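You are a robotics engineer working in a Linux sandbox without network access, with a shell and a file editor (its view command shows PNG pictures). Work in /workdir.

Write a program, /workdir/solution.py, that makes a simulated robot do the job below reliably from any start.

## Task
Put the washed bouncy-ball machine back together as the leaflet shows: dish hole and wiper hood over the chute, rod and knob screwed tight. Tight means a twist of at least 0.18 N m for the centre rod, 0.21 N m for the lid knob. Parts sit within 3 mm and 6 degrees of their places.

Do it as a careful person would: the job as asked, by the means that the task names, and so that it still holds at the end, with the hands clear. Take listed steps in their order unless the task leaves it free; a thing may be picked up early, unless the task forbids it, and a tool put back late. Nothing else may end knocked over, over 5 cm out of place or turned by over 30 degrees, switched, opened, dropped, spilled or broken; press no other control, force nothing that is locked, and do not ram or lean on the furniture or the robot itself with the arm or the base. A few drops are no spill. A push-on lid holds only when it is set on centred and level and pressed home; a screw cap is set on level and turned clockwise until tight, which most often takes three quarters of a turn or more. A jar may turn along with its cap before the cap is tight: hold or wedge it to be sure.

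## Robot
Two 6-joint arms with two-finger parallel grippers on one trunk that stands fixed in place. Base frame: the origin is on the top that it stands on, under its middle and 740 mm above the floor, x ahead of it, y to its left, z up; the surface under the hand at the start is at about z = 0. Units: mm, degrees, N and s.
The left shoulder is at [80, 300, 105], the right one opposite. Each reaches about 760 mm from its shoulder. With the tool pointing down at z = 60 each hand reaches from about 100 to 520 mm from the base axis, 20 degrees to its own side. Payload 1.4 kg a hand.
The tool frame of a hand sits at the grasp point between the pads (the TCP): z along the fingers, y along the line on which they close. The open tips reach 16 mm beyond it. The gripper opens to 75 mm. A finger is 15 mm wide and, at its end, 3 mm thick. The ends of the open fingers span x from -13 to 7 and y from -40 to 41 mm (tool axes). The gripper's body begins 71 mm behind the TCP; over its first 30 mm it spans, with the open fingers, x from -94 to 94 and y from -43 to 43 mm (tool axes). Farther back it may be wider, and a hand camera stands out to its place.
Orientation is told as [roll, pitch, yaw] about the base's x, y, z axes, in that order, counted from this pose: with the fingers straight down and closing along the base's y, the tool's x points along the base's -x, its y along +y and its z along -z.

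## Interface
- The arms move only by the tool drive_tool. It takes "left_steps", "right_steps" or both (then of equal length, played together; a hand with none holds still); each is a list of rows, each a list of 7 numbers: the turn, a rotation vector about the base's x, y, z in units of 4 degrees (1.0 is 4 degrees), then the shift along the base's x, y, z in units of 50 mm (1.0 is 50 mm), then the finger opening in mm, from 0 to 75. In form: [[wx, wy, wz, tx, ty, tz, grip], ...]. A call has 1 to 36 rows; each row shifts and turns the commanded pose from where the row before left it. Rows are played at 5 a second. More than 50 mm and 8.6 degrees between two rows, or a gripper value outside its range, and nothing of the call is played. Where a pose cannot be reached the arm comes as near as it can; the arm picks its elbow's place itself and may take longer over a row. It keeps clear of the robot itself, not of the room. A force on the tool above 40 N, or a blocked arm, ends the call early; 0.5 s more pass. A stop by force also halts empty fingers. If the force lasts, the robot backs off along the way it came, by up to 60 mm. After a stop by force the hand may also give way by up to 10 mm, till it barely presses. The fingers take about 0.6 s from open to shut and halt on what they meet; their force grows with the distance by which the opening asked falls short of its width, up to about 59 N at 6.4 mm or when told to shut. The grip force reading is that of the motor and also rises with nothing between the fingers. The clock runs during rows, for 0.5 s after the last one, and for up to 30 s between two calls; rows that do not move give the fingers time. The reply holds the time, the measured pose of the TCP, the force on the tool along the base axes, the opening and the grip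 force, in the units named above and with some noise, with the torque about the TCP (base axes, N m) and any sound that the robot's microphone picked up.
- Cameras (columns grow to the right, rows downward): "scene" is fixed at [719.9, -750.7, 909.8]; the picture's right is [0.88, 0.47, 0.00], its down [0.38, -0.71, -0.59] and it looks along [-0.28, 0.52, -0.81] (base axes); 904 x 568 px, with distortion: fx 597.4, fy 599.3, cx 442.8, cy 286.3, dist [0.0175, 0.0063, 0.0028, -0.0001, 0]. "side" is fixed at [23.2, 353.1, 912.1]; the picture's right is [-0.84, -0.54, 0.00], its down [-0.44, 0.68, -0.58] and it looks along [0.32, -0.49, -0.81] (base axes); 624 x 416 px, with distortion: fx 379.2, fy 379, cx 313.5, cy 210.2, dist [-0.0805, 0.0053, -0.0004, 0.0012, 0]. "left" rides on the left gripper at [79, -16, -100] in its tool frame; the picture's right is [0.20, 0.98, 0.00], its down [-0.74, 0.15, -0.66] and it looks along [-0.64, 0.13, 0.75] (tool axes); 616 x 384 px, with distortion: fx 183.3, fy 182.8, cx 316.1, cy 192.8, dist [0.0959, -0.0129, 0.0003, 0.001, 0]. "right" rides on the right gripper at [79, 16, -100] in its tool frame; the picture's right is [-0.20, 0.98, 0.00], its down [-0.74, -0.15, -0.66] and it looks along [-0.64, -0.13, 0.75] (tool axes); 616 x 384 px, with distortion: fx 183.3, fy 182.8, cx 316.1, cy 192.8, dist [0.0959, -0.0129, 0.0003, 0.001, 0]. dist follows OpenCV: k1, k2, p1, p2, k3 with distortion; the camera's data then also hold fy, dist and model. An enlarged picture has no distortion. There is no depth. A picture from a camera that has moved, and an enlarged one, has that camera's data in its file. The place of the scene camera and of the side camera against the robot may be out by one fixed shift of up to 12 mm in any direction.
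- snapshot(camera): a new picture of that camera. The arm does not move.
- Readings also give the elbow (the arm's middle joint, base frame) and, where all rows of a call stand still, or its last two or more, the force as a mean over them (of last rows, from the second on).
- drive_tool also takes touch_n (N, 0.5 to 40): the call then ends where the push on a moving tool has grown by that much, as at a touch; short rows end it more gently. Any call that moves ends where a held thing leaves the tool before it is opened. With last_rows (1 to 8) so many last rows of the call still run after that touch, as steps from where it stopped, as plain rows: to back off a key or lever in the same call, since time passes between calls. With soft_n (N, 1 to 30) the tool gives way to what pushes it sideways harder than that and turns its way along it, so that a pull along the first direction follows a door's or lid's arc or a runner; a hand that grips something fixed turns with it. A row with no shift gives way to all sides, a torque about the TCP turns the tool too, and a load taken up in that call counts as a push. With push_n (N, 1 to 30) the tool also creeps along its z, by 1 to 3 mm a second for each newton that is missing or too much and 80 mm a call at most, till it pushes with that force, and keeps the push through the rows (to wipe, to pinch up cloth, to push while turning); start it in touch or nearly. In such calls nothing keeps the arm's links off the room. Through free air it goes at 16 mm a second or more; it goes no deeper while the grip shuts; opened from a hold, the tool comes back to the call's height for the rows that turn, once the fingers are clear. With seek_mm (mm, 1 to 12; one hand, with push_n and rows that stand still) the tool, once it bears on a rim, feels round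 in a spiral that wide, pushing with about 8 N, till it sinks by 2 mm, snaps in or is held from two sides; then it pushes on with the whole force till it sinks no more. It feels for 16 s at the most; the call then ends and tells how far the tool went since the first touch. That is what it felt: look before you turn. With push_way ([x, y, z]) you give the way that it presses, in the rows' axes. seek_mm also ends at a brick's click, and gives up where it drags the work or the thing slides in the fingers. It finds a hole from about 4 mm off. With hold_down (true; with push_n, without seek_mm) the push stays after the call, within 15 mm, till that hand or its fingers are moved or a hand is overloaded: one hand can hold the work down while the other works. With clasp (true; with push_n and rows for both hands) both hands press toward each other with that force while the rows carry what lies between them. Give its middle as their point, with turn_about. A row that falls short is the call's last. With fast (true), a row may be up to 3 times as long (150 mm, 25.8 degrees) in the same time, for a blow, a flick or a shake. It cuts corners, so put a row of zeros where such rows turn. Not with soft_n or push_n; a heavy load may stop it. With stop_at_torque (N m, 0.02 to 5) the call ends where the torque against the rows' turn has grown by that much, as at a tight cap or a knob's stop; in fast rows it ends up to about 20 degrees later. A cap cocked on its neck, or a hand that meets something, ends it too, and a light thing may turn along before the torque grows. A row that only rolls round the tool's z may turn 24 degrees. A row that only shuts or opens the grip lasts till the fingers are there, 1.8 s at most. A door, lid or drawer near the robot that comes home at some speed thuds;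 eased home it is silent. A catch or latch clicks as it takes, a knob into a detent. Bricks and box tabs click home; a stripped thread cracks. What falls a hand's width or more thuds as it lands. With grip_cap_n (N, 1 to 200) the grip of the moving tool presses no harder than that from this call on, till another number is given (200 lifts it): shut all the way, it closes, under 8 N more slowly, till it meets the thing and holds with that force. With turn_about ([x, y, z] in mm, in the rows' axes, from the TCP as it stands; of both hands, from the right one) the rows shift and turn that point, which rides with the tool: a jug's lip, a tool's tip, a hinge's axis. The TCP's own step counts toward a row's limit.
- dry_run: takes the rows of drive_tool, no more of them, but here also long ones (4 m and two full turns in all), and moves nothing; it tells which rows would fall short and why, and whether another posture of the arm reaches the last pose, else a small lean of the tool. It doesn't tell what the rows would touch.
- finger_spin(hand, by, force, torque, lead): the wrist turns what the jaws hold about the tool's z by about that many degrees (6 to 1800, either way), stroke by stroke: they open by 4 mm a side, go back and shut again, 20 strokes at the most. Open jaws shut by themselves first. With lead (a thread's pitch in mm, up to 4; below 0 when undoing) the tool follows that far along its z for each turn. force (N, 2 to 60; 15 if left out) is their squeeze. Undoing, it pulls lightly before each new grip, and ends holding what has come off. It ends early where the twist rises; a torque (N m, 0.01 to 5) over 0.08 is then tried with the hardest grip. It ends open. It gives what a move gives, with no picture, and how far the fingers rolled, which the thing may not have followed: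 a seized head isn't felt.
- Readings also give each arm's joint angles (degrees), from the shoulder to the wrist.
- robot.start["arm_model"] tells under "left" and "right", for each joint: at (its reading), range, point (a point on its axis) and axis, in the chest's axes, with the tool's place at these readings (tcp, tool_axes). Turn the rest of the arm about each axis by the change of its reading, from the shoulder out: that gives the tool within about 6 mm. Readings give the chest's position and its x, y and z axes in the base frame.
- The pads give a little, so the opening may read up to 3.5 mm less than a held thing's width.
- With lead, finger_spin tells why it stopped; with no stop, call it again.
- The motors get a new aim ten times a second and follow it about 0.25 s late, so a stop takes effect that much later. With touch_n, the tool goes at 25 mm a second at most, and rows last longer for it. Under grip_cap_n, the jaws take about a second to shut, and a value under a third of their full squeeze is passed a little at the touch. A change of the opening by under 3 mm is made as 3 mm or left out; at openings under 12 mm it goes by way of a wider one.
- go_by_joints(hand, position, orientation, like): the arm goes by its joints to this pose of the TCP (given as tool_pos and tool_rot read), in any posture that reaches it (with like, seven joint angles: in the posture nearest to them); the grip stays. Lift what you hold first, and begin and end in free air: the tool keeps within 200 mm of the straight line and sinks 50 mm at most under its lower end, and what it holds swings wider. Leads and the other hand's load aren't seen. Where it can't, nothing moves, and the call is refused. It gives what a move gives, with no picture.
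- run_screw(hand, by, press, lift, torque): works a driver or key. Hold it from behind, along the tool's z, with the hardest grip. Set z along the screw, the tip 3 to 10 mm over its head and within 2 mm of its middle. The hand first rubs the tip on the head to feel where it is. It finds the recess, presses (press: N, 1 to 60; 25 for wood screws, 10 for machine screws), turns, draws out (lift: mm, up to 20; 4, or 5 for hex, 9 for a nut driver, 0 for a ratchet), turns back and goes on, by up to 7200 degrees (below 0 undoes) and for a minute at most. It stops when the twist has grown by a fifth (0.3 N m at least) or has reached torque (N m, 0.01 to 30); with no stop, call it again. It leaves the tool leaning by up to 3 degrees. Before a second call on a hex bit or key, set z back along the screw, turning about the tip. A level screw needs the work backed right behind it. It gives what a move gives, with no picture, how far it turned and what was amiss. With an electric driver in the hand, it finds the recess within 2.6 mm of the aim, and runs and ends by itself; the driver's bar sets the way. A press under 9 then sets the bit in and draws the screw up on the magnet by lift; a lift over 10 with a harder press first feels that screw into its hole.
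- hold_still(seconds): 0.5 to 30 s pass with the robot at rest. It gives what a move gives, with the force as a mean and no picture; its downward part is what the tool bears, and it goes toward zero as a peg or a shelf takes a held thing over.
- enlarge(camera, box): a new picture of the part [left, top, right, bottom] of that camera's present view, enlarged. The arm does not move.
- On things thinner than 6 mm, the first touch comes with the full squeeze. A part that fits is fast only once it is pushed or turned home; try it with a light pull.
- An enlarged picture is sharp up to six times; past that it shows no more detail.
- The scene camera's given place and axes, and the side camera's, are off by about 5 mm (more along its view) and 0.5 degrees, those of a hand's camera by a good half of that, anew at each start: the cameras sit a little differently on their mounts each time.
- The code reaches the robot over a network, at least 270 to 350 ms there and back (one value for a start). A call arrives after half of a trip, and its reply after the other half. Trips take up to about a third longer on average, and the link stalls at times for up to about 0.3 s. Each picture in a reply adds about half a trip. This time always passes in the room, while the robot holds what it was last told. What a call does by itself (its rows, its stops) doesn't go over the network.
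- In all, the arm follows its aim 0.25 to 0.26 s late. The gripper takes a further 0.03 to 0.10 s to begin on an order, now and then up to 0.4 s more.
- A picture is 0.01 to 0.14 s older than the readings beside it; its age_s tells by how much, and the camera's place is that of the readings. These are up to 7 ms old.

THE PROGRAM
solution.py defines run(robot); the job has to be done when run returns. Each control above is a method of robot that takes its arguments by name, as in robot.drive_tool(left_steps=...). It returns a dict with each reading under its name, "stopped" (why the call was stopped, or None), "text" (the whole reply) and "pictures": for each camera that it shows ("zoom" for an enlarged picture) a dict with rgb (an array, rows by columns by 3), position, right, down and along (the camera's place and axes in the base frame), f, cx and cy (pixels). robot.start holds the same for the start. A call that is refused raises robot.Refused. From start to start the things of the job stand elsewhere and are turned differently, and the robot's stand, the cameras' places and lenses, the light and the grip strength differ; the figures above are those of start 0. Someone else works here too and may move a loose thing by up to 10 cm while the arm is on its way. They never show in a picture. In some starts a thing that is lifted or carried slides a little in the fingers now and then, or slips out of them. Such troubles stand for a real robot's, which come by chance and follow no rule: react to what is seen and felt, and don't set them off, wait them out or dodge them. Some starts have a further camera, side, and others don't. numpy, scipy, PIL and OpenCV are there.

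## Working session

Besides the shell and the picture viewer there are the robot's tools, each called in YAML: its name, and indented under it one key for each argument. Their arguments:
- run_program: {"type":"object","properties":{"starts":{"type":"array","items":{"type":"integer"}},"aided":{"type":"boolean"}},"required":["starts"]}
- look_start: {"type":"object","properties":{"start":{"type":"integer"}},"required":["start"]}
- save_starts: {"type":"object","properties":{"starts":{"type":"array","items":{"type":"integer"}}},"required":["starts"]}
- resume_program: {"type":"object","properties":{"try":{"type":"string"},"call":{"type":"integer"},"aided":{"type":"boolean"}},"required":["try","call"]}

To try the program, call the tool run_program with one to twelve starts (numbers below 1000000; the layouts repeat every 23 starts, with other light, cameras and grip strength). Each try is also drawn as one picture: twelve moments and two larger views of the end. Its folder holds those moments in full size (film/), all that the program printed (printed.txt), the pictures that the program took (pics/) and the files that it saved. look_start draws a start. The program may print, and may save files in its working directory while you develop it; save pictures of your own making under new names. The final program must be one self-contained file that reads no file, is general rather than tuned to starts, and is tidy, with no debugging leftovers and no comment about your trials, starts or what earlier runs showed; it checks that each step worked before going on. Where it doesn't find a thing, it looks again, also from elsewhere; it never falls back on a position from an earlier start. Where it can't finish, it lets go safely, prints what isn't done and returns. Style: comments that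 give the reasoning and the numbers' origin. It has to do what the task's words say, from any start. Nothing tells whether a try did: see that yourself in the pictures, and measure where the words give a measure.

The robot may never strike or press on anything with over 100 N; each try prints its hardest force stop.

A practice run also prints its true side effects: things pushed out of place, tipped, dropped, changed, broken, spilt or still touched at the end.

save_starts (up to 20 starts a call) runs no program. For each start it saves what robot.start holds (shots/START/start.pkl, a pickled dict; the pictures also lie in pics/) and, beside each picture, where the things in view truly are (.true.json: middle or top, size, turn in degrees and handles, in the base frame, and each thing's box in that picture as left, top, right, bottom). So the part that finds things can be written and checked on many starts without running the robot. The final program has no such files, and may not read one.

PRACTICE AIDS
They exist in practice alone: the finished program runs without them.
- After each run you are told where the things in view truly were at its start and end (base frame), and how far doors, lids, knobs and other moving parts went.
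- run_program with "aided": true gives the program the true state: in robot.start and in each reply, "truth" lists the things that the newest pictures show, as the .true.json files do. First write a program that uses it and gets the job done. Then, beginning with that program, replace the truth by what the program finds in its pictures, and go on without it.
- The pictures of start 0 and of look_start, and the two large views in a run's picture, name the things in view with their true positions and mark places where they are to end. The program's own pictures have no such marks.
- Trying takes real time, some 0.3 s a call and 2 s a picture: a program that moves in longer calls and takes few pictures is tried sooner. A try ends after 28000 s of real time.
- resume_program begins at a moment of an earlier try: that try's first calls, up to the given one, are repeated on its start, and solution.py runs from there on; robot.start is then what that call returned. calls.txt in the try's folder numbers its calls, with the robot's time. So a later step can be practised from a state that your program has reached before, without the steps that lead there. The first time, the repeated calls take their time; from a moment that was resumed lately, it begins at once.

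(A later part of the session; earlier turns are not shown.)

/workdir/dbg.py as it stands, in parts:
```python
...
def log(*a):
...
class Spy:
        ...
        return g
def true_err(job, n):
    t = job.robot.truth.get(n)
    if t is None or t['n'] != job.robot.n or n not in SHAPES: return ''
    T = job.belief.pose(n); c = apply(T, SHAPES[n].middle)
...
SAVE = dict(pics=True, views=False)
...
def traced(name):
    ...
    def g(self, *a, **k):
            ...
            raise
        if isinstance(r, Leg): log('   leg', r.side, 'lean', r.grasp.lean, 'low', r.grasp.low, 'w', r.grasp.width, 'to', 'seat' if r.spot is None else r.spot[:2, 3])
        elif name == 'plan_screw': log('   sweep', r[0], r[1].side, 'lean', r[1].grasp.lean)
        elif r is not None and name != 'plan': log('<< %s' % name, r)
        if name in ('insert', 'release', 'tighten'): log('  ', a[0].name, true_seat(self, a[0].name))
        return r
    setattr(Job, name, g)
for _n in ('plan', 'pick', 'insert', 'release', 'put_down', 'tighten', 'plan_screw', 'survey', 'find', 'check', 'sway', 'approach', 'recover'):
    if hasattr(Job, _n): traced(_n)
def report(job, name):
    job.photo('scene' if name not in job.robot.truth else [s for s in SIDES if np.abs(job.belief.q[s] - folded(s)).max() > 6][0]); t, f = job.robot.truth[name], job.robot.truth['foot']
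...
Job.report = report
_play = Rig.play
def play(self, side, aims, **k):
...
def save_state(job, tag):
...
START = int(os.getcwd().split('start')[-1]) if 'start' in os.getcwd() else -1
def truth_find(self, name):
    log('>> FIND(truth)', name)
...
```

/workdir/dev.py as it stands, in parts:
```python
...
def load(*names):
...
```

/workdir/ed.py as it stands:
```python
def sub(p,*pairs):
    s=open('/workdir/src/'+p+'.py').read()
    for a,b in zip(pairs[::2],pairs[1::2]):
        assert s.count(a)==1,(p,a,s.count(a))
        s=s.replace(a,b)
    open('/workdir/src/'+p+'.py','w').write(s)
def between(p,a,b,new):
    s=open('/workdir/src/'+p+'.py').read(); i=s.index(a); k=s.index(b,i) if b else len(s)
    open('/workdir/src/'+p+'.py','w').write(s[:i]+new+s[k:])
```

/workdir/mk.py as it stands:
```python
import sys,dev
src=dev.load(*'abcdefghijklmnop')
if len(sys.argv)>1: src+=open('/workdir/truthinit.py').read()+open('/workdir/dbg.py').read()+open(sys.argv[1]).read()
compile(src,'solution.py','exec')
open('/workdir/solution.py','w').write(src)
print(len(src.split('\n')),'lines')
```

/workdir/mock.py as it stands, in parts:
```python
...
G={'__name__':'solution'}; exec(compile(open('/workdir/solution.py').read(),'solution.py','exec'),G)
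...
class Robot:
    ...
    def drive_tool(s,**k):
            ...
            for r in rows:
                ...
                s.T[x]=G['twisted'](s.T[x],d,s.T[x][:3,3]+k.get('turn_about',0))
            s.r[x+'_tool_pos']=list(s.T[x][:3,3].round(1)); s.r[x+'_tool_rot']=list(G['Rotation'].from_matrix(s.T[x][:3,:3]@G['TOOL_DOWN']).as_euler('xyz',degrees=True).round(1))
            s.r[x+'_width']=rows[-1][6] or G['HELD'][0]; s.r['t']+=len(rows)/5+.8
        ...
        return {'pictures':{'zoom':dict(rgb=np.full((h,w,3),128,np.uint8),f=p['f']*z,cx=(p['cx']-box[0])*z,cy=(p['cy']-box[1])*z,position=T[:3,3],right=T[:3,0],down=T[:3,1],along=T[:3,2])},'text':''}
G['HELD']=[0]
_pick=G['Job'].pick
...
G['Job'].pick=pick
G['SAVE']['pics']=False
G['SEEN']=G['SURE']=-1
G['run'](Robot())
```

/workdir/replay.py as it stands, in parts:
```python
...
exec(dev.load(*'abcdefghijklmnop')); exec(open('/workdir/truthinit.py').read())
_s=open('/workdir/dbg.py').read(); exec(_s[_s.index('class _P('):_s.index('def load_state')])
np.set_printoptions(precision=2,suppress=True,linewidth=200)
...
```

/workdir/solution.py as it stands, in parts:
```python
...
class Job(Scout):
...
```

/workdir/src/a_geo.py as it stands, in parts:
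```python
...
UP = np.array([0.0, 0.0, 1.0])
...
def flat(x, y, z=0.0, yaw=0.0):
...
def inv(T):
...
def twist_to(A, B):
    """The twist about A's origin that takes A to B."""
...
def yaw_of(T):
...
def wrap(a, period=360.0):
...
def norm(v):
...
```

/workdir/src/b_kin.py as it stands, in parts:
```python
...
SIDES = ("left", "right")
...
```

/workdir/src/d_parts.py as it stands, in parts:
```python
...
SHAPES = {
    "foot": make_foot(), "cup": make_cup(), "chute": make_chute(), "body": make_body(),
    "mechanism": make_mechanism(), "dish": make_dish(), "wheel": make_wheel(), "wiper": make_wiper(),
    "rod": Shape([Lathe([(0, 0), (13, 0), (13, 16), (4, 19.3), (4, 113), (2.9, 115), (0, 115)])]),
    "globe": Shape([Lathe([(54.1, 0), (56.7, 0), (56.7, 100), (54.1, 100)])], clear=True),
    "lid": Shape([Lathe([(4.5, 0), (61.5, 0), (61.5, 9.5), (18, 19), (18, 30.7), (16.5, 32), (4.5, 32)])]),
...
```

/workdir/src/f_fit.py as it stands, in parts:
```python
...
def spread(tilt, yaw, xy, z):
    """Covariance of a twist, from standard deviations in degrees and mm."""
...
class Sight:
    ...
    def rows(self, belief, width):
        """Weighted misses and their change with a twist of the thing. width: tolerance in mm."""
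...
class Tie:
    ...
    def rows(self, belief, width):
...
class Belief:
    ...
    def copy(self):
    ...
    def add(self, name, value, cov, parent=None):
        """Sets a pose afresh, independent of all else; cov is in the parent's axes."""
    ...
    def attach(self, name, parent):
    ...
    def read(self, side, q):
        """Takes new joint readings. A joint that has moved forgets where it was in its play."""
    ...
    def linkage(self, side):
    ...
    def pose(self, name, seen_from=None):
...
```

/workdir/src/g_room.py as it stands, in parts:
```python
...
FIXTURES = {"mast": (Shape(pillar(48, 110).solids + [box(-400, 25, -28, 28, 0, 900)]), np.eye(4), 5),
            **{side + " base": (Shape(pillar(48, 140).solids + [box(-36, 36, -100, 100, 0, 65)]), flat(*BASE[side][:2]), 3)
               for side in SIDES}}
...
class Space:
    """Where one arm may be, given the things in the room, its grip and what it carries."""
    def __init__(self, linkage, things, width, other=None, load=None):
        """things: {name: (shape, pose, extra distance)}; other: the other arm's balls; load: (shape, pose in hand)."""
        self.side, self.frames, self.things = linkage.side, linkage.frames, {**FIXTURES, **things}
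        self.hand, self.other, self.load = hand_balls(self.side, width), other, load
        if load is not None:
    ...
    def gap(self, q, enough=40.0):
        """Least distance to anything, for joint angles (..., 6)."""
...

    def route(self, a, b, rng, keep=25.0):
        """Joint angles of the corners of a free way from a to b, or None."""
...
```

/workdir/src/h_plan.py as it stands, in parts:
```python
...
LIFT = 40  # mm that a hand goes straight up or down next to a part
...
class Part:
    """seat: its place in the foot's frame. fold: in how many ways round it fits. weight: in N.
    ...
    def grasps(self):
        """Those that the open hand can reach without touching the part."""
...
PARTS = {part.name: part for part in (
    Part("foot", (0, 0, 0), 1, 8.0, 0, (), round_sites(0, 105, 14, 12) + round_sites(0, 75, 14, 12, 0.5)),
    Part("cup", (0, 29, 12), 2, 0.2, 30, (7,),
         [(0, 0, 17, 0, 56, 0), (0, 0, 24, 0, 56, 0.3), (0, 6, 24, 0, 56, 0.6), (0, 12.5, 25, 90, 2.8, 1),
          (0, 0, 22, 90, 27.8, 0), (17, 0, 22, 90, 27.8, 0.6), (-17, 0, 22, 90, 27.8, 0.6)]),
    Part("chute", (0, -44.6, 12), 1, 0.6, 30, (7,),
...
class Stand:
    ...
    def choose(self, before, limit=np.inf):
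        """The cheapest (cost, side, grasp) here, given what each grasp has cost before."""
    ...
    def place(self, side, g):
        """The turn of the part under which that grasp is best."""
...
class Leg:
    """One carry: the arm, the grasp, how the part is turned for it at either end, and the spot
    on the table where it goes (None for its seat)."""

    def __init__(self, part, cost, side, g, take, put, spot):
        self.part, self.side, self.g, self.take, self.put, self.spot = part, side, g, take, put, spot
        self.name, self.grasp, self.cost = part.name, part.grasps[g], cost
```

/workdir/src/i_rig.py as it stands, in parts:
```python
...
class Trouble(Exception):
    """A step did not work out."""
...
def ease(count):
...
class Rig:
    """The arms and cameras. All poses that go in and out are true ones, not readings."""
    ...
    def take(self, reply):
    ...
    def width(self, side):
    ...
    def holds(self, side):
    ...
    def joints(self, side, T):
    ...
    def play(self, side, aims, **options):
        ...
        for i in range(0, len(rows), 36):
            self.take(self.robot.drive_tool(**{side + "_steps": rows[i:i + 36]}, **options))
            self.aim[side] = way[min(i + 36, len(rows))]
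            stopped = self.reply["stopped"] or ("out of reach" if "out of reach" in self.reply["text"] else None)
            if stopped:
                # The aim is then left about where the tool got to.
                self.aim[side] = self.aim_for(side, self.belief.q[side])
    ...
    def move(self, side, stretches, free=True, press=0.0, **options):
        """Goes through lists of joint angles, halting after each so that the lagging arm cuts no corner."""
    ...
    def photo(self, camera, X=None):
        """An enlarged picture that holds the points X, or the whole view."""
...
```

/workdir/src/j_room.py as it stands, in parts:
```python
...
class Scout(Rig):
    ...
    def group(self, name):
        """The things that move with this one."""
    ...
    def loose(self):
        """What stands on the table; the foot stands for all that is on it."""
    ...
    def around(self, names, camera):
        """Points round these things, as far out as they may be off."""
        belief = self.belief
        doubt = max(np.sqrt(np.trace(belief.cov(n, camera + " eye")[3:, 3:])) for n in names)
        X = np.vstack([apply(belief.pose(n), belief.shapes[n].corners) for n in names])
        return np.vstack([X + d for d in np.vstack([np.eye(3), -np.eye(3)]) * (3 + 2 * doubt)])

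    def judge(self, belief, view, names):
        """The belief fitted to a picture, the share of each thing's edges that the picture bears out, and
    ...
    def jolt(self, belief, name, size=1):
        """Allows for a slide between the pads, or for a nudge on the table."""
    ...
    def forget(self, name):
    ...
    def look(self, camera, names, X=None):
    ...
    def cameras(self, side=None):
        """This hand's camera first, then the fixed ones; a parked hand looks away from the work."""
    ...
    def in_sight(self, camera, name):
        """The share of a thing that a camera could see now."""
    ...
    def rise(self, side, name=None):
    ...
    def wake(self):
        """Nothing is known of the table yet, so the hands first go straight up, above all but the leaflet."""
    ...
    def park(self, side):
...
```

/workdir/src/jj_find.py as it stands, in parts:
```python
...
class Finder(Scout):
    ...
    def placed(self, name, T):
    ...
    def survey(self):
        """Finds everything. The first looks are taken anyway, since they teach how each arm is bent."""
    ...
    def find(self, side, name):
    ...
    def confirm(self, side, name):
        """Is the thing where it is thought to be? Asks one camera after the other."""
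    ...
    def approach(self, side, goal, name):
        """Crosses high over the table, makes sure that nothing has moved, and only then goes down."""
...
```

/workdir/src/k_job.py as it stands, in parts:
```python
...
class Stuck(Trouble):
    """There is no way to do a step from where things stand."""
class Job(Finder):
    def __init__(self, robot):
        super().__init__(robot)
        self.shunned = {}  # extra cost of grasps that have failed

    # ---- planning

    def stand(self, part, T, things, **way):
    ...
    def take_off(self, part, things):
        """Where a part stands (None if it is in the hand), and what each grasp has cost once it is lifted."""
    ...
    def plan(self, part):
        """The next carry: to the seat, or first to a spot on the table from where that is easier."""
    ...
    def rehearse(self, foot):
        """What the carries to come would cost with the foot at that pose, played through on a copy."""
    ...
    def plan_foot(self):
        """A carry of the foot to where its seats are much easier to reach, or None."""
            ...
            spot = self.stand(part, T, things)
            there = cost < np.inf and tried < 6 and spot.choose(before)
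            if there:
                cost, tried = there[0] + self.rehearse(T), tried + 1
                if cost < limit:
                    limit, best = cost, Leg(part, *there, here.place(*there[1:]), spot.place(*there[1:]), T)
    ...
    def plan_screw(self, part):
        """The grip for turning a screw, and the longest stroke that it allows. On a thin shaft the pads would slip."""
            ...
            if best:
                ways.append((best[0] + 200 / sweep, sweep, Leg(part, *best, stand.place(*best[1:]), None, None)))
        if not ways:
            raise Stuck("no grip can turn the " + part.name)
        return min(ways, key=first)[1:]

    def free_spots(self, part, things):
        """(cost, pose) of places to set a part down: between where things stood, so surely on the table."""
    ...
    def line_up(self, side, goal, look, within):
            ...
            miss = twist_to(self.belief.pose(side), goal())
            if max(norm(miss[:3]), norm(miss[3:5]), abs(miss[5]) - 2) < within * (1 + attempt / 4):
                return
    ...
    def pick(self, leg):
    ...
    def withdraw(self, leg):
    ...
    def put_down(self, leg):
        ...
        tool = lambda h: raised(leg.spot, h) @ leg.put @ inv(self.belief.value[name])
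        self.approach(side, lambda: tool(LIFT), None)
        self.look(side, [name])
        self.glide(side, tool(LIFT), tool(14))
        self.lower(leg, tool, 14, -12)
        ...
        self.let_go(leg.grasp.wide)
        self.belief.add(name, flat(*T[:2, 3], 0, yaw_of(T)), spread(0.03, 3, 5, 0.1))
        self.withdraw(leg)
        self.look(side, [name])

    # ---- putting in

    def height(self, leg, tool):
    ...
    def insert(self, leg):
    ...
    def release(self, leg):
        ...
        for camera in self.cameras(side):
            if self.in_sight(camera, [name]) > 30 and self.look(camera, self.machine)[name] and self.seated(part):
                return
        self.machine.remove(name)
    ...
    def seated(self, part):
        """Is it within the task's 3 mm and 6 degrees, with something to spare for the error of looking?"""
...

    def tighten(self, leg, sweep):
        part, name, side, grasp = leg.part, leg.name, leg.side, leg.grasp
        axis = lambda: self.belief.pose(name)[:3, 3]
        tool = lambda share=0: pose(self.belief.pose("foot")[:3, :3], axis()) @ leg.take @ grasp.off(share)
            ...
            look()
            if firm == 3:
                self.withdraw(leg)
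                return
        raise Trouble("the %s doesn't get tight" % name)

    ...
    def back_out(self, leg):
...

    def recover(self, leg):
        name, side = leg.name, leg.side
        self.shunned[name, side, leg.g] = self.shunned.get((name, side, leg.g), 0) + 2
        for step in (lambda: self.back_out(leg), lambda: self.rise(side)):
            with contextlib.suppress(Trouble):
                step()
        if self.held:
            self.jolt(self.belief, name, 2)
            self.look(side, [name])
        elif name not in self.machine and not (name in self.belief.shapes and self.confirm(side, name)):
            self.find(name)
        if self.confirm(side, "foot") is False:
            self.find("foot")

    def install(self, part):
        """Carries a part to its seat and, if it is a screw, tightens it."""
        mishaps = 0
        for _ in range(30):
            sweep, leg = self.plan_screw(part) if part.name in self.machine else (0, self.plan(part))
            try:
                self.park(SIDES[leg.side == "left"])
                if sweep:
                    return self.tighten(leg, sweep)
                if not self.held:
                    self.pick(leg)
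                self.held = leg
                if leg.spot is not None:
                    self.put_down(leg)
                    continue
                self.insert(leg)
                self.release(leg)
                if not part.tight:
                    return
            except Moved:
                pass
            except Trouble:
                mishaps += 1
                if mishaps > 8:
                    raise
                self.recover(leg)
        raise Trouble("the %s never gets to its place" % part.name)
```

```bash
cd /workdir; cat > /tmp/e.py <<'E'
exec(open('ed.py').read())
sub('h_plan', '''    """One carry: the arm, the grasp, how the part is turned for it at either end, and the spot
    on the table where it goes (None for its seat)."""

    def __init__(self, part, cost, side, g, take, put, spot):
        self.part, self.side, self.g, self.take, self.put, self.spot = part, side, g, take, put, spot
        self.name, self.grasp, self.cost = part.name, part.grasps[g], cost
''','''    """One carry: the arm, the grasp, how the part is turned for it at either end, and the spot on the
    table where it goes (None for its seat). With a sweep, it is the turning of a screw in such strokes."""

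    def __init__(self, part, cost, side, g, take, put=None, spot=None, sweep=0):
        self.part, self.side, self.g, self.take, self.put, self.spot = part, side, g, take, put, spot
        self.name, self.grasp, self.cost, self.sweep = part.name, part.grasps[g], cost, sweep
''')
sub('k_job', '''        self.shunned = {}  # extra cost of grasps that have failed
''','''        self.shunned = {}  # extra cost of grasps that have failed
        self.tight = []  # the screws that are done
        self.rehearsed = None  # where the foot stood when it was last found good enough
''',
'''                ways.append((best[0] + 200 / sweep, sweep, Leg(part, *best, stand.place(*best[1:]), None, None)))
        if not ways:
            raise Stuck("no grip can turn the " + part.name)
        return min(ways, key=first)[1:]
''','''                ways.append((best[0] + 200 / sweep, Leg(part, *best, stand.place(*best[1:]), sweep=sweep)))
        if not ways:
            raise Stuck("no grip can turn the " + part.name)
        return min(ways, key=first)[1]

    def plan_aside(self):
        """The easiest way to set down what is in the hand."""
        part, best = self.held.part, None
        things = self.things(self.group(part.name))
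        before = self.take_off(part, things)[1]
        for cost, T in self.free_spots(part, things):
            spot, cost = self.stand(part, T, things), cost + norm((T - self.belief.pose(part.name))[:2, 3]) / 200
            there = spot.choose(before, best.cost - cost if best else np.inf)
            if there:
                best = Leg(part, cost + there[0], *there[1:], None, spot.place(*there[1:]), T)
        if best is None:
            raise Stuck("no room to set down the " + part.name)
        return best

    def next_leg(self):
        """What to do next, in the leaflet's order; None when all is done."""
        if self.held and self.held.name == "foot":
            return self.plan_aside()
        foot = self.belief.pose("foot")
        # With the body on it, the machine is too heavy for a hand.
        if not self.held and "body" not in self.machine and (self.rehearsed is None or norm(twist_to(self.rehearsed, foot)) > 20):
            leg = self.plan_foot()
            if leg:
                return leg
            self.rehearsed = foot
        for part in PARTS.values():
            if part.name not in self.machine:
                try:
                    return self.plan(part)
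                except Stuck:
                    if not self.held:
                        raise
                    return self.plan_aside()
            if part.tight and part.name not in self.tight:
                return self.plan_screw(part)
        return None
''',
"abs(miss[5]) - 2) < within * (1 + attempt / 4):","abs(miss[5]) - 2) < within + 0.35 * attempt:",
'''            if self.in_sight(camera, [name]) > 30 and self.look(camera, self.machine)[name] and self.seated(part):
''','''            if self.look(camera, self.machine)[name] and self.seated(part):
''',
'''    def tighten(self, leg, sweep):
        part, name, side, grasp = leg.part, leg.name, leg.side, leg.grasp
''','''    def tighten(self, leg):
        part, name, side, grasp, sweep = leg.part, leg.name, leg.side, leg.grasp, leg.sweep
''',
'''            if firm == 3:
                self.withdraw(leg)
                return
''','''            if firm == 3:
                self.tight.append(name)
                return self.withdraw(leg)
''',
'''        self.belief.add(name, flat(*T[:2, 3], 0, yaw_of(T)), spread(0.03, 3, 5, 0.1))
        self.withdraw(leg)
        self.look(side, [name])
''','''        self.belief.add(name, flat(*T[:2, 3], 0, yaw_of(T)), spread(0.03, 3, 5, 0.1))
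        if name == "foot":
            self.rehearsed = leg.spot
        self.withdraw(leg)
        self.look(side, self.group(name))
''')
between('k_job', "    def recover(self, leg):", None, '''    def recover(self, leg):
        name, side = leg.name, leg.side
        self.shunned[name, side, leg.g] = self.shunned.get((name, side, leg.g), 0) + 2
        for step in (lambda: self.back_out(leg), lambda: self.rise(side)):
            with contextlib.suppress(Trouble):
                step()
        if self.held:
            self.jolt(self.belief, name, 2)
            self.look(side, [name])
        elif name not in self.machine and not (name in self.belief.shapes and self.confirm(side, name)):
            self.find(side, name)
        if "foot" not in self.belief.shapes or self.belief.parent["foot"] is None and self.confirm(side, "foot") is False:
            self.find(side, "foot")

    def carry_out(self, leg):
        self.park(SIDES[leg.side == "left"])
        if leg.sweep:
            return self.tighten(leg)
        if not self.held:
            self.pick(leg)
        self.held = leg
        if leg.spot is not None:
            return self.put_down(leg)
        self.insert(leg)
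        self.release(leg)

    def assemble(self):
        mishaps = dict.fromkeys(PARTS, 0)
        for leg in iter(self.next_leg, None):
            try:
                self.carry_out(leg)
                mishaps[leg.name] += 0.5  # so that setting down and picking up can't go on for ever
            except Moved:
                mishaps[leg.name] += 0.5
            except Trouble:
                mishaps[leg.name] += 1
                self.recover(leg)
            if mishaps[leg.name] > 10:
                raise Trouble("the %s doesn't get to its place" % leg.name)

    def clear_off(self):
        """Sets down what is still in the hand, and takes both hands away."""
        for _ in range(3):
            with contextlib.suppress(Trouble):
                if self.held:
                    self.carry_out(self.plan_aside())
        for side in SIDES:
            with contextlib.suppress(Trouble):
                self.park(side)


def run(robot):
    job = Job(robot)
    try:
        job.survey()
        job.assemble()
    except Trouble as trouble:
        print("Stopped:", trouble)
    job.clear_off()
    undone = [part.name for part in PARTS.values() if part.name not in (job.tight if part.tight else job.machine)]
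    print("Not done: " + ", ".join(undone) if undone else "The machine is together, with rod and knob tight.")
''')
sub('i_rig','''            self.take(self.robot.drive_tool(**{side + "_steps": rows[i:i + 36]}, **options))
''','''            try:
                self.take(self.robot.drive_tool(**{side + "_steps": rows[i:i + 36]}, **options))
            except self.robot.Refused as refusal:
                raise Trouble("a move was refused: %s" % refusal) from None
''')
E
python3 /tmp/e.py; cat src/d_parts.py | sed -n 1,101p | cut -c1-200
```

```text
# ---------------------------------------------------------------- the machine's parts
# Sizes in mm, measured by fitting these outlines to enlarged pictures. Every part has its
# origin on the post's axis or in its own middle, level with its underside, and its front at -y.

def both(make):
    return [make(1), make(-1)]


def make_foot():
    # The plate's edges are rounded, so they show 0.6 mm inside its 140 x 156 x 12.
    solids = [box(-69.4, 69.4, -85.4, 69.4, 0.6, 11.4)]
    for sx in (1, -1):  # four tapered pegs, which go inside the body's corners
        solids += both(lambda sy: Hull([(sx * x, sy * y, z) for z, ends in (
            (12, (40.1, 52.1)), (18, (40.1, 52.1)), (24, (42.6, 49.6))) for x in ends for y in ends]))
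    fence = lambda at, out, top: [(at, 12), (at + 3 * out, 12), (at + 3 * out, top), (at + 2.1 * out, top)]
    solids += both(lambda s: prism("y", fence(28.6 * s, s, 19), 11.4, 46.6))  # the cup's frame
    solids += both(lambda s: prism("x", fence(29 + 14.6 * s, s, 19), -31.6, 31.6))
    solids += both(lambda s: prism("y", fence(19.6 * s, s, 19), -48, -16))  # the chute's rails and stops
    solids += both(lambda s: prism("x", fence(-44.6 + 32.5 * s, s, 19), -16, 16))
    return Shape(solids + make_post().solids)


def make_post():
    square = ((4.5, 141.5), (4.5, 149.4), (3.4, 153))
    return Shape([Lathe([(0, 12), (7, 12), (7, 139.8), (6.3, 141.5), (0, 141.5)]),
                  Hull([(x * w, y * w, z) for x in (1, -1) for y in (1, -1) for w, z in square]),
                  Lathe([(0, 153), (3, 153), (3, 163), (1.8, 164), (0, 164)])])


def make_cup():
    return Shape(both(lambda s: box(27.95 * s, 25.15 * s, -13.9, 13.9, 0, 35.8))
                 + both(lambda s: box(-27.95, 27.95, 13.9 * s, 11.1 * s, 0, 35.8))
                 + [box(-27.95, 27.95, -13.9, 13.9, 0, 3)])


def make_chute():
    cheek = [(-32, 0), (32, 0), (32, 33), (-12.1, 33), (-32, 17.2)]
    return Shape(both(lambda s: prism("x", cheek, 19 * s, 16 * s))
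                 + [prism("x", [(-32, 0), (32, 0), (32, 22), (-32, 3.2)], -16, 16), box(-16, 16, -32, -29.5, 0, 16.8)])


def make_body():
    a, b = 56, 52.6
    slot = lambda s: [(a * s, 43.8), (26 * s, 43.8), (26 * s, 95), (28 * s, 100), (a * s, 100)]
    door = lambda s: [(a * s, 43.8), (20.2 * s, 43.8), (20.2 * s, 4), (22.2 * s, 0), (a * s, 0)]
    return Shape(both(lambda s: box(a * s, b * s, -a, a, 0, 100))
                 + [box(-a, a, b, a, 0, 100), box(-30, 30, -a, -b, 36, 43.8)]
                 + both(lambda s: prism("y", slot(s), -a, -b)) + both(lambda s: prism("y", door(s), -a, -b)))


def make_mechanism():
    back = [(5.3, 0), (7.5, 0), (7.5, 53.9), (3.4, 53.9), (3.4, 5)]
    return Shape([box(-31, 31, -4.6, -1.1, 0, 53.9), box(-25.4, 25.4, -1.1, 3.4, 0.5, 53.9), prism("x", back, -31, 31),
                  box(-19.2, 19.2, -18.7, -13.8, 23, 30.6), box(-13.7, 13.7, -4.66, -4.6, 45.8, 49.6)]
                 + both(lambda s: box(16.1 * s, 24.9 * s, 7.5, 20, 0, 43.5)))


def make_dish():
    wall = [(52.4, 10.8), (61.5, 10.8), (61.5, 38), (59.2, 38), (58.5, 33), (58.5, 23.5), (52.4, 23.5)]
    return Shape([box(-62, 62, -62, 62, 7.3, 10.8), box(-51, 51, -51, 51, 0, 7.3), Lathe(wall)],
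                 [ring(7.5, 10.8), ring(14.4, 10.8, (0, -33))])


def make_wheel():
    return Shape([Lathe([(7.4, 0), (51.3, 0), (51.3, 12.1), (14, 12.1), (14, 23.8), (7.4, 23.8)])],
                 [ring(14.3, 12.1, at) for at in ((33, 0), (0, 33), (-33, 0))])


def make_wiper():
    hood = [(x * s, y) for s in (1, -1) for x, y in ((13, -13), (22, -20), (22, -44.2), (11.8, -49.2))]
    return Shape(both(lambda s: box(13 * s, 4.8 * s, -13, 13, 11, 23)) + both(lambda s: box(-13, 13, 13 * s, 4.8 * s, 11, 23))
                 + [prism("z", hood, 11, 13.8), box(-7.9, 7.9, 13, 40, 11, 13.8), box(-1.9, 1.9, 20, 39, 0, 11)]
                 + both(lambda s: box(18 * s, 22 * s, -43, -21, 0, 11)))


@functools.lru_cache(None)
def make_fingers(width):
    """Both fingers in the tool's frame. Sections: z, front x, back x, inner y, outer y."""
    cuts = ((16, 6.9, -3, -0.37, 2.97), (7, 7.1, -12, 0, 4.5), (-11.4, 7.35, -28.3, 0.71, 7.58),
            (-36, 7.47, -49.9, 2.4, 17.7), (-71, 7.5, -90, 3, 30))
    corners = lambda cuts, s: [(x, s * (y + width / 2), z) for z, *ends in cuts for x in ends[:2] for y in ends[2:]]
    shape = Shape([Hull(corners(part, s)) for part in (cuts[:3], cuts[2:]) for s in (1, -1)])
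    exact = shape.pts[:, 2] > -34  # farther back the outline is only good enough to tell what it hides
    shape.pts, shape.tan = shape.pts[exact], shape.tan[exact]
    return shape


SHAPES = {
    "foot": make_foot(), "cup": make_cup(), "chute": make_chute(), "body": make_body(),
    "mechanism": make_mechanism(), "dish": make_dish(), "wheel": make_wheel(), "wiper": make_wiper(),
    "rod": Shape([Lathe([(0, 0), (13, 0), (13, 16), (4, 19.3), (4, 113), (2.9, 115), (0, 115)])]),
    "globe": Shape([Lathe([(54.1, 0), (56.7, 0), (56.7, 100), (54.1, 100)])], clear=True),
    "lid": Shape([Lathe([(4.5, 0), (61.5, 0), (61.5, 9.5), (18, 19), (18, 30.7), (16.5, 32), (4.5, 32)])]),
    "knob": Shape([Lathe([(0, 0), (9, 0), (9, 5), (15.7, 5), (15.7, 17.3), (14.1, 20), (0, 20)])]),
    # Things to keep clear of. The leaflet is an A3 card that leans back by 30 degrees.
    "leaflet": Shape([prism("x", [(-96.9, 1.8), (-96, 1.3), (51.5, 259.4), (50.6, 259.9)], -210.4, 210.4)]),
    "jar": Shape([Lathe([(0, 0), (44.5, 0), (44.5, 110), (46.7, 110), (46.7, 121.6), (0, 121.6)])]),
}
WALL = Shape([box(-1500, 1500, 115, 400, 0, 900)])  # in the leaflet's frame: it stands at the back of the table
```

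```bash
cd /workdir; grep -l "no longer\|slipped\|left the\|lost\|thud" runs/*/log.txt; grep -h -B4 -A4 "thud\|held thing\|no longer" runs/02*/log.txt | cut -c1-220 | head -60
```

```text
runs/017_start20/log.txt
runs/017_start28/log.txt
runs/019_start23/log.txt
runs/021_start16/log.txt
runs/022_start36/log.txt
runs/022_start38/log.txt
runs/022_start39/log.txt
runs/022_start41/log.txt
  #986 t2128 driv r n13  [220.1, -400.4, 82.8] F [0.2, -0.6, -2.5] M [-0.03, -0.02, 0.0] w 35.0  
 see #987 right 0.2s lid 0.89/468 err[ 0.4 -1.   1.3] yaw-0.6 tilt0.3/0.0 
>> insert #987 lid
>> approach #987 right  foot
  #988 t2131 driv r n19  [244.1, -425.0, 164.1] F [2.5, 0.0, -0.7] M [-0.02, 0.08, -0.09] w 0.0 stopped in row 7 (right hand): the held thing left the tool; the commanded pose is now the measured one 
     TEXT stopped in row 7 (right hand): the held thing left the tool; the commanded pose is now the measured one
!! TROUBLE in approach: Trouble('the right arm was stopped on its way: stopped in row 7 (right hand): the held thing left the tool; the commanded pose is now the measured one')
>> recover #988 lid
  #989 t2133 driv r n3  [244.1, -425.1, 163.6] F [-0.2, -0.3, 0.2] M [-0.01, -0.01, -0.02] w 42.7  
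  #990 t2136 driv r n10  [276.5, -441.3, 323.1] F [-0.9, -0.5, -2.2] M [-0.04, 0.01, 0.0] w 42.7  
>> FIND(truth) lid
```

```bash
cd /workdir; cat > /tmp/e.py <<'E'
exec(open('ed.py').read())
sub('h_plan', 'Part("foot", (0, 0, 0), 1, 8.0, 0, (),', 'Part("foot", (0, 0, 0), 1, 8.0, LIFT, (),')
sub('j_room', '''        belief = self.belief
        things = {n: (shape, belief.pose(n), 0 if n in self.machine else 2 if n in PARTS else 4)
                  for n, shape in belief.shapes.items() if n not in (*SIDES, *without) and belief.parent[n] not in SIDES}
''','''        belief = self.belief
        without = (*SIDES, *without, *(m for n in belief.shapes if belief.parent[n] in SIDES for m in self.group(n)))
        things = {n: (shape, belief.pose(n), 0 if n in self.machine else 2 if n in PARTS else 4)
                  for n, shape in belief.shapes.items() if n not in without}
''')
sub('g_room', '''    def route(self, a, b, rng, keep=25.0):''','''    def level_way(self, start, end):
        """Joint angles that carry the load quite level from over one place on the table to over another, or None."""
        (x, y), (u, v), yaw = start[:2, 3], end[:2, 3], yaw_of(start)
        turn = wrap(yaw_of(end) - yaw)
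        for z, turn in itertools.product((LIFT, 70, 100, 130), (turn, turn - np.copysign(360, turn))):
            corners = np.array([(x, y, LIFT, yaw), (x, y, z, yaw), (u, v, z, yaw + turn), (u, v, LIFT, yaw + turn)])
            way = [flat(*a + t * (b - a)) for a, b in zip(corners, corners[1:]) for t in ease(int(norm(b - a) / 4) + 2)]
            q, room = self.linkage.joints(np.array(way) @ inv(self.load[1]))
            if room.min() > 2 and np.abs(np.diff(q, axis=0)).max() < 15 and self.gap(q).min() > 6:
                return q
        return None

    def route(self, a, b, rng, keep=25.0):''',
'''        self.side, self.frames, self.things = linkage.side, linkage.frames, {**FIXTURES, **things}
''','''        self.linkage, self.side, self.frames, self.things = linkage, linkage.side, linkage.frames, {**FIXTURES, **things}
''')
sub('k_job', '''            there = cost < np.inf and tried < 6 and spot.choose(before)
            if there:
                cost, tried = there[0] + self.rehearse(T), tried + 1
''','''            there = cost < np.inf and tried < 5 and spot.choose(before)
            if not there:
                continue
            grasp = part.grasps[there[2]]
            space = Space(self.belief.linkage(there[1]), things, grasp.width, load=(part.shape, inv(grasp.T)))
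            if space.level_way(here.T, T) is not None:
                cost, tried = there[0] + self.rehearse(T), tried + 1
''',
'''        self.approach(side, lambda: tool(LIFT), None)
        self.look(side, [name])
''','''        # The foot is so heavy that it would swing in the fingers if it were tilted on the way.
        level = self.space(side, self.width(side)).level_way(self.belief.pose(name), leg.spot) if name == "foot" else None
        if level is None:
            self.approach(side, lambda: tool(LIFT), None)
        elif self.move(side, [level]):
            raise Trouble("the %s hand was stopped with the foot" % side)
        self.look(side, [name])
''',
'''        elif name not in self.machine and not (name in self.belief.shapes and self.confirm(side, name)):
            self.find(side, name)
''','''        elif name not in self.machine and not (name in self.belief.shapes and self.confirm(side, name)):
            if not self.fell_in(side, leg.part):
                self.find(side, name)
''',
'''    def recover(self, leg):''','''    def fell_in(self, side, part):
        """A part that was lost right over its seat may lie in it or on its rim."""
        name, T = part.name, self.belief.pose(part.name, "foot")
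        if norm((T - part.seat)[:2, 3]) > 25 or name in self.belief.shapes and T[2, 3] < 5:
            return False
        self.belief.shapes[name] = part.shape
        for h in (0, *part.gates):
            self.belief.add(name, flat(*part.seat[:2, 3], part.seat[2, 3] + h, yaw_of(T)), spread(3, 4, 3, 3), "foot")
            for camera in self.cameras(side):
                if self.look(camera, self.machine + [name])[name]:
                    if self.seated(part):
                        self.machine.append(name)
                    else:
                        self.belief.attach(name, None)
                    return True
        self.forget(name)
        return False

    def recover(self, leg):''')
E
python3 /tmp/e.py; head -22 src/a_geo.py; cat > prog_full.py <<'E'
_spot = Finder.spot
def spot(self, camera, names):
    t0 = time.process_time(); n0 = self.robot.n
    missing = _spot(self, camera, names)
    log('>> spot #%d-%d %s %.0fs' % (n0, self.robot.n, camera, time.process_time() - t0), 'missing', [m[:4] for m in missing],
        '| found', '; '.join(n[:4] + ' ' + (true_err(self, n, True)) for n in names if n not in missing))
    return missing
Finder.spot = spot
_next = Job.next_leg
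def next_leg(self):
    save_state(self, '%04d' % self.robot.n); t0 = time.process_time()
    leg = _next(self)
    if leg: log('== LEG #%d' % self.robot.n, leg.name, leg.side, 'g', leg.g, 'lean', leg.grasp.lean, 'low', leg.grasp.low, 'w', leg.grasp.width, 'cost %.1f' % leg.cost,
        'sweep %d' % leg.sweep if leg.sweep else 'seat' if leg.spot is None else np.r_[leg.spot[:2, 3], yaw_of(leg.spot)].round(), '%.0fs' % (time.process_time() - t0))
    return leg
Job.next_leg = next_leg
_survey = Job.survey
def survey(self):
    _survey(self)
    log('== SURVEY', '; '.join(n[:4] + ' ' + true_err(self, n, True) for n in self.loose() if n in SHAPES))
Job.survey = survey
_run = run
def run(robot):
    SAVE['views'] = True
    try: _run(Spy(robot))
    except Exception:
        log(traceback.format_exc()); print('ERR', traceback.format_exc().split('\n')[-2][-100:])
E
python3 - <<'E'
s=open('/workdir/dbg.py').read()
s=s.replace("def true_err(job, n):","def true_err(job, n, old=False):").replace("if t is None or t['n'] != job.robot.n or n not in SHAPES: return ''","if t is None or (t['n'] != job.robot.n and not old) or n not in SHAPES: return ''")
s=s.replace("""        if isinstance(r, Leg): log('   leg', r.side, 'lean', r.grasp.lean, 'low', r.grasp.low, 'w', r.grasp.width, 'to', 'seat' if r.spot is None else r.spot[:2, 3])
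        elif name == 'plan_screw': log('   sweep', r[0], r[1].side, 'lean', r[1].grasp.lean)
        elif r is not None and name != 'plan': log('<< %s' % name, r)
""","""        if r is not None: log('<< %s' % name, r)
""")
s=s.replace("('plan', 'pick', 'insert', 'release', 'put_down', 'tighten', 'plan_screw', 'survey', 'find', 'check', 'sway', 'approach', 'recover')","('pick', 'insert', 'release', 'put_down', 'tighten', 'survey', 'find', 'fell_in', 'sway', 'approach', 'recover', 'next_leg', 'clear_off')")
s=s[:s.index("def truth_find")]
s=s[:s.index("def report(")]+s[s.index("_play = Rig.play"):]
open('/workdir/dbg.py','w').write(s)
E
```

```text
import contextlib
import copy
import functools

import cv2
import numpy as np
from scipy.linalg import block_diag
from scipy.spatial import ConvexHull
from scipy.spatial.transform import Rotation

UP = np.array([0.0, 0.0, 1.0])


# ---------------------------------------------------------------- poses
# A pose is a 4 x 4 matrix in mm. A twist is [turn (degrees), shift (mm)].

def pose(R=None, p=(0, 0, 0)):
    T = np.eye(4)
    if R is not None:
        T[:3, :3] = R
    T[:3, 3] = p
    return T
```

```bash
cd /workdir; cat > /tmp/e.py <<'E'
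exec(open('ed.py').read())
sub('a_geo','import functools\n','import functools\nimport itertools\n')
between('k_job','    def fell_in(','    def recover(','''    def fell_in(self, side, part):
        """A part that was lost right over its seat may lie in it or on its rim. Tells if it does."""
        name, T = part.name, self.belief.pose(part.name, "foot")
        for camera in self.cameras(side) if norm((T - part.seat)[:2, 3]) < 25 else []:
            view, fits = self.photo(camera, self.around(self.machine, camera) + UP * part.shape.high[2] / 2), []
            for h in (0, *part.gates):
                guess = self.placed(name, np.eye(4))
                guess.add(name, flat(*part.seat[:2, 3], part.seat[2, 3] + h, yaw_of(T)), spread(3, 4, 3, 3), "foot")
                trial, scores, _ = self.judge(guess, view, self.machine + [name])
                fits.append((scores.get(name, 0), trial))
            score, belief = max(fits, key=first)
            if score > FOUND + 0.1:  # the seat's own edges may pass for some of the part's
                self.belief = belief
                if self.seated(part):
                    self.machine.append(name)
                else:
                    belief.attach(name, None)
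                return True
        return False

''')
s=open('mock.py').read()
s=s.replace("G['run'](Robot())","""if not os.environ.get('SURVEY'):
    def survey(self):
        self.wake(); G['init_truth'](self,self.robot.truth.values())
    G['Job'].survey=survey
G['run'](Robot())""")
open('mock.py','w').write(s)
E
python3 /tmp/e.py; python3 mk.py prog_full.py; mkdir -p /tmp/mock; (time SURVEY=1 python3 mock.py 4; grep -v "^  #" /tmp/mock/log.txt | cut -c1-150 | tail -30; cp /tmp/mock/log.txt /tmp/log_survey.txt) 2>&1; time python3 mock.py 13; grep "==\|!!" /tmp/mock/log.txt | grep -v state | cut -c1-150
```

```text
2361 lines
Stopped: can't find the wheel, body, lid, foot, dish, wiper, cup, knob, globe, mechanism, chute, rod
Not done: cup, chute, body, mechanism, dish, wheel, wiper, rod, globe, lid, knob

real	0m22.934s
user	0m38.385s
sys	0m2.779s
 see #24 left 0.0s  
>> spot #23-24 left 1s missing ['whee', 'jar', 'leaf', 'body', 'lid', 'foot', 'dish', 'wipe', 'cup', 'knob', 'glob', 'mech', 'chut', 'rod'] | found 
 see #25 scene 0.0s  
>> spot #24-25 scene 2s missing ['whee', 'jar', 'leaf', 'body', 'lid', 'foot', 'dish', 'wipe', 'cup', 'knob', 'glob', 'mech', 'chut', 'rod'] | found 
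 see #26 side 0.0s  
>> spot #25-26 side 1s missing ['whee', 'jar', 'leaf', 'body', 'lid', 'foot', 'dish', 'wipe', 'cup', 'knob', 'glob', 'mech', 'chut', 'rod'] | found 
 see #30 right 0.0s  
>> spot #29-30 right 1s missing ['whee', 'jar', 'leaf', 'body', 'lid', 'foot', 'dish', 'wipe', 'cup', 'knob', 'glob', 'mech', 'chut', 'rod'] | found 
 see #31 scene 0.0s  
>> spot #30-31 scene 2s missing ['whee', 'jar', 'leaf', 'body', 'lid', 'foot', 'dish', 'wipe', 'cup', 'knob', 'glob', 'mech', 'chut', 'rod'] | found 
 see #32 side 0.0s  
>> spot #31-32 side 1s missing ['whee', 'jar', 'leaf', 'body', 'lid', 'foot', 'dish', 'wipe', 'cup', 'knob', 'glob', 'mech', 'chut', 'rod'] | found 
 see #37 left 0.0s  
>> spot #36-37 left 1s missing ['whee', 'jar', 'leaf', 'body', 'lid', 'foot', 'dish', 'wipe', 'cup', 'knob', 'glob', 'mech', 'chut', 'rod'] | found 
 see #43 right 0.0s  
>> spot #42-43 right 1s missing ['whee', 'jar', 'leaf', 'body', 'lid', 'foot', 'dish', 'wipe', 'cup', 'knob', 'glob', 'mech', 'chut', 'rod'] | found 
 see #48 left 0.0s  
>> spot #47-48 left 1s missing ['whee', 'jar', 'leaf', 'body', 'lid', 'foot', 'dish', 'wipe', 'cup', 'knob', 'glob', 'mech', 'chut', 'rod'] | found 
 see #52 right 0.0s  
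>> spot #51-52 right 1s missing ['whee', 'jar', 'leaf', 'body', 'lid', 'foot', 'dish', 'wipe', 'cup', 'knob', 'glob', 'mech', 'chut', 'rod'] | found 
 see #56 left 0.0s  
>> spot #55-56 left 1s missing ['whee', 'jar', 'leaf', 'body', 'lid', 'foot', 'dish', 'wipe', 'cup', 'knob', 'glob', 'mech', 'chut', 'rod'] | found 
 see #60 right 0.0s  
>> spot #59-60 right 2s missing ['whee', 'jar', 'leaf', 'body', 'lid', 'foot', 'dish', 'wipe', 'cup', 'knob', 'glob', 'mech', 'chut', 'rod'] | found 
 see #64 left 0.0s  
>> spot #63-64 left 1s missing ['whee', 'jar', 'leaf', 'body', 'lid', 'foot', 'dish', 'wipe', 'cup', 'knob', 'glob', 'mech', 'chut', 'rod'] | found 
 see #68 right 0.0s  
>> spot #67-68 right 1s missing ['whee', 'jar', 'leaf', 'body', 'lid', 'foot', 'dish', 'wipe', 'cup', 'knob', 'glob', 'mech', 'chut', 'rod'] | found 
!! TROUBLE in survey: Trouble("can't find the wheel, body, lid, foot, dish, wiper, cup, knob, globe, mechanism, chute, rod")
>> clear_off #68
Stopped: the cup doesn't get to its place
Not done: cup, chute, body, mechanism, dish, wheel, wiper, rod, globe, lid, knob
== LEG #4 foot left g 299 lean 20 low 105 w 14 cost 3.0 [ 240.  426. -150.] 48s
== LEG #31 cup left g 30 lean -10 low 24 w 56 cost 1.2 seat 0s
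!! TROUBLE in insert: Trouble("the cup doesn't go in")
== LEG #94 cup left g 30 lean -10 low 24 w 56 cost 3.2 seat 0s
!! TROUBLE in insert: Trouble("the cup doesn't go in")
== LEG #143 cup left g 30 lean -10 low 24 w 56 cost 5.2 seat 1s
!! TROUBLE in insert: Trouble("the cup doesn't go in")
== LEG #192 cup left g 30 lean -10 low 24 w 56 cost 7.2 seat 1s
!! TROUBLE in insert: Trouble("the cup doesn't go in")
== LEG #241 cup left g 30 lean -10 low 24 w 56 cost 9.2 seat 1s
!! TROUBLE in insert: Trouble("the cup doesn't go in")
== LEG #290 cup left g 30 lean -10 low 24 w 56 cost 11.2 seat 1s
!! TROUBLE in insert: Trouble("the cup doesn't go in")
== LEG #339 cup left g 30 lean -10 low 24 w 56 cost 13.2 seat 1s
!! TROUBLE in insert: Trouble("the cup doesn't go in")
== LEG #388 cup left g 30 lean -10 low 24 w 56 cost 15.2 seat 1s
!! TROUBLE in insert: Trouble("the cup doesn't go in")
== LEG #437 cup left g 30 lean -10 low 24 w 56 cost 17.2 seat 1s
!! TROUBLE in insert: Trouble("the cup doesn't go in")
== LEG #486 cup left g 30 lean -10 low 24 w 56 cost 19.2 seat 1s
!! TROUBLE in insert: Trouble("the cup doesn't go in")
== LEG #535 cup left g 30 lean -10 low 24 w 56 cost 21.2 seat 1s
!! TROUBLE in insert: Trouble("the cup doesn't go in")
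real	4m47.941s
user	4m27.368s
sys	0m36.718s
```

```bash
cd /workdir; python3 - <<'E'
s=open('mock.py').read()
s=s.replace("            s.r[x+'_tool_pos']=list(s.T[x][:3,3].round(1));","""            T=s.T[x].copy(); j=G['JOB'][0]
            if j.holds(x):
                P=T@j.belief.value[j.held.name]; S_=j.belief.pose('foot')@j.held.part.seat
                floor=S_[2,3] if np.linalg.norm((P-S_)[:2,3])<20 and j.held.name!='foot' else 0
                T[2,3]+=max(0,floor-P[2,3])
            s.r[x+'_wrist_torque']=[0,0,.5]
            s.r[x+'_tool_pos']=list(T[:3,3].round(1));""")
s=s.replace("G['HELD']=[0]","""G['HELD']=[0]; G['JOB']=[0]
_init=G['Job'].__init__
def init(self,r):
    G['JOB'][0]=self; _init(self,r)
G['Job'].__init__=init
_t=G['Job'].tighten
def tighten(self,leg):
    G['HELD'][0]=leg.grasp.width-1; return _t(self,leg)
G['Job'].tighten=tighten
G['Job'].seated=lambda s,p:True""")
s=s.replace("G['SAVE']['pics']=False","G['SAVE']['pics']=False; G['save_state']=lambda *a:0")
open('mock.py','w').write(s)
E
sed -i "s/SAVE\['views'\] = True/SAVE['views'] = START >= 0/" prog_full.py; python3 mk.py prog_full.py; time timeout 550 python3 mock.py 4; grep "==\|!!" /tmp/mock/log.txt | grep -v state | cut -c1-150
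```

```text
2361 lines
Stopped: the cup doesn't get to its place
Not done: cup, chute, body, mechanism, dish, wheel, wiper, rod, globe, lid, knob
== LEG #4 cup right g 30 lean -10 low 24 w 56 cost 2.0 seat 5s
!! TROUBLE in insert: Trouble("the cup doesn't go in")
== LEG #66 cup right g 30 lean -10 low 24 w 56 cost 3.2 seat 0s
!! TROUBLE in insert: Trouble("the cup doesn't go in")
== LEG #115 cup right g 30 lean -10 low 24 w 56 cost 5.2 seat 2s
!! TROUBLE in insert: Trouble("the cup doesn't go in")
== LEG #164 cup right g 30 lean -10 low 24 w 56 cost 7.2 seat 2s
!! TROUBLE in insert: Trouble("the cup doesn't go in")
== LEG #213 cup right g 30 lean -10 low 24 w 56 cost 9.2 seat 2s
!! TROUBLE in insert: Trouble("the cup doesn't go in")
== LEG #262 cup right g 30 lean -10 low 24 w 56 cost 11.2 seat 2s
!! TROUBLE in insert: Trouble("the cup doesn't go in")
== LEG #311 cup right g 30 lean -10 low 24 w 56 cost 13.2 seat 2s
!! TROUBLE in insert: Trouble("the cup doesn't go in")
== LEG #360 cup right g 30 lean -10 low 24 w 56 cost 15.2 seat 2s
!! TROUBLE in insert: Trouble("the cup doesn't go in")
== LEG #409 cup right g 30 lean -10 low 24 w 56 cost 17.2 seat 2s
!! TROUBLE in insert: Trouble("the cup doesn't go in")
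== LEG #458 cup right g 30 lean -10 low 24 w 56 cost 19.2 seat 2s
!! TROUBLE in insert: Trouble("the cup doesn't go in")
== LEG #507 cup right g 30 lean -10 low 24 w 56 cost 21.2 seat 3s
!! TROUBLE in insert: Trouble("the cup doesn't go in")
real	4m38.995s
user	4m17.505s
sys	0m40.510s
```

```bash
cd /workdir; sed -n 18,50p /tmp/mock/log.txt | cut -c1-200
```

```text
  #13 t32 driv r n13  [np.float64(257.2), np.float64(-83.4), np.float64(80.6)] F [-1.2, 0.5, -0.8] M [0, 0, 0.5] w 55  
 see #14 right 0.7s cup 0.00/367  
>> insert #14 cup
>> approach #14 right  foot
  #15 t35 driv r n12  [np.float64(257.4), np.float64(-83.1), np.float64(240.8)] F [-1.2, 0.5, -0.8] M [0, 0, 0.5] w 55  
  #16 t43 driv r n36  [np.float64(379.6), np.float64(-216.4), np.float64(242.7)] F [-1.2, 0.5, -0.8] M [0, 0, 0.5] w 55  
  #17 t44 driv r n1  [np.float64(379.6), np.float64(-216.4), np.float64(242.7)] F [-1.2, 0.5, -0.8] M [0, 0, 0.5] w 55  
 see #18 right 0.6s foot 0.00/549 TRUE [ 118.6 -135.2  -11.9] yaw -64 tilt 0 (#0) BELIEF [-13.8  -3.2 193.    0.   -4.4  19.6]
 see #19 right 1.1s foot 0.00/550; chut 0.00/386; mech 0.00/516; whee 0.00/173; wipe 0.00/178; rod 0.00/254; knob 0.00/83 
  #20 t48 driv r n19  [np.float64(379.4), np.float64(-216.5), np.float64(82.2)] F [-1.2, 0.5, -0.8] M [0, 0, 0.5] w 55  
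 see #21 right 0.9s cup 0.00/243; foot 0.00/254 TRUE [ 118.6 -135.2  -11.9] yaw -64 tilt 0 (#0) BELIEF [ 0.  -0.1 29.9 -0.  -0.  -0.1]
  #22 t50 driv r n4  [np.float64(379.3), np.float64(-216.5), np.float64(82.2)] F [-1.2, 0.5, -0.8] M [0, 0, 0.5] w 55  
  #23 t53 driv r n10  [np.float64(379.4), np.float64(-216.5), np.float64(64.3)] F [-1.2, 0.5, -0.8] M [0, 0, 0.5] w 55  
 see #24 right 0.8s cup 0.00/242; foot 0.00/218 TRUE [ 118.6 -135.2  -11.9] yaw -64 tilt 0 (#0) BELIEF [ 0.  -0.  12.  -0.  -0.  -0.1]
  #25 t54 driv r n3  [np.float64(379.3), np.float64(-216.5), np.float64(60.5)] F [-1.2, 0.5, -0.8] M [0, 0, 0.5] w 55  
  #26 t56 driv r n3  [np.float64(379.3), np.float64(-216.5), np.float64(56.8)] F [-1.2, 0.5, -0.8] M [0, 0, 0.5] w 55  
  #27 t57 driv r n3  [np.float64(379.4), np.float64(-216.5), np.float64(53.0)] F [-1.2, 0.5, -0.8] M [0, 0, 0.5] w 55  
  #28 t58 driv r n3  [np.float64(379.4), np.float64(-216.5), np.float64(52.3)] F [-1.2, 0.5, -0.8] M [0, 0, 0.5] w 55  
>> sway #28 cup   
  #29 t65 driv r n28  [np.float64(374.6), np.float64(-221.6), np.float64(52.3)] F [-1.2, 0.5, -0.8] M [0, 0, 0.5] w 55  
 see #30 right 0.8s cup 0.00/170; foot 0.00/243 TRUE [ 118.6 -135.2  -11.9] yaw -64 tilt 0 (#0) BELIEF [ 6.1  6.1 -8.9  0.   1.8 -1.7]
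  #31 t68 driv r n13  [np.float64(379.3), np.float64(-216.5), np.float64(73.3)] F [-1.2, 0.5, -0.8] M [0, 0, 0.5] w 55  
 see #32 right 0.9s cup 0.00/242; foot 0.00/237 TRUE [ 118.6 -135.2  -11.9] yaw -64 tilt 0 (#0) BELIEF [ 0.1  0.  21.9 -0.  -0.  -0. ]
  #33 t71 driv r n9  [np.float64(379.3), np.float64(-216.5), np.float64(64.3)] F [-1.2, 0.5, -0.8] M [0, 0, 0.5] w 55  
 see #34 right 0.9s cup 0.00/242; foot 0.00/218 TRUE [ 118.6 -135.2  -11.9] yaw -64 tilt 0 (#0) BELIEF [ 0.1  0.  12.8 -0.  -0.  -0. ]
  #35 t72 driv r n3  [np.float64(379.4), np.float64(-216.6), np.float64(60.5)] F [-1.2, 0.5, -0.8] M [0, 0, 0.5] w 55  
  #36 t74 driv r n3  [np.float64(379.4), np.float64(-216.6), np.float64(56.7)] F [-1.2, 0.5, -0.8] M [0, 0, 0.5] w 55  
  #37 t75 driv r n3  [np.float64(379.4), np.float64(-216.6), np.float64(53.0)] F [-1.2, 0.5, -0.8] M [0, 0, 0.5] w 55  
  #38 t76 driv r n3  [np.float64(379.4), np.float64(-216.6), np.float64(52.3)] F [-1.2, 0.5, -0.8] M [0, 0, 0.5] w 55  
>> sway #38 cup   
  #39 t83 driv r n28  [np.float64(374.7), np.float64(-221.6), np.float64(52.3)] F [-1.2, 0.5, -0.8] M [0, 0, 0.5] w 55  
 see #40 right 0.8s cup 0.00/170; foot 0.00/242 TRUE [ 118.6 -135.2  -11.9] yaw -64 tilt 0 (#0) BELIEF [ 6.   6.1 -8.4  0.   1.8 -1.7]
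  #41 t86 driv r n13  [np.float64(379.4), np.float64(-216.6), np.float64(73.2)] F [-1.2, 0.5, -0.8] M [0, 0, 0.5] w 55  
```

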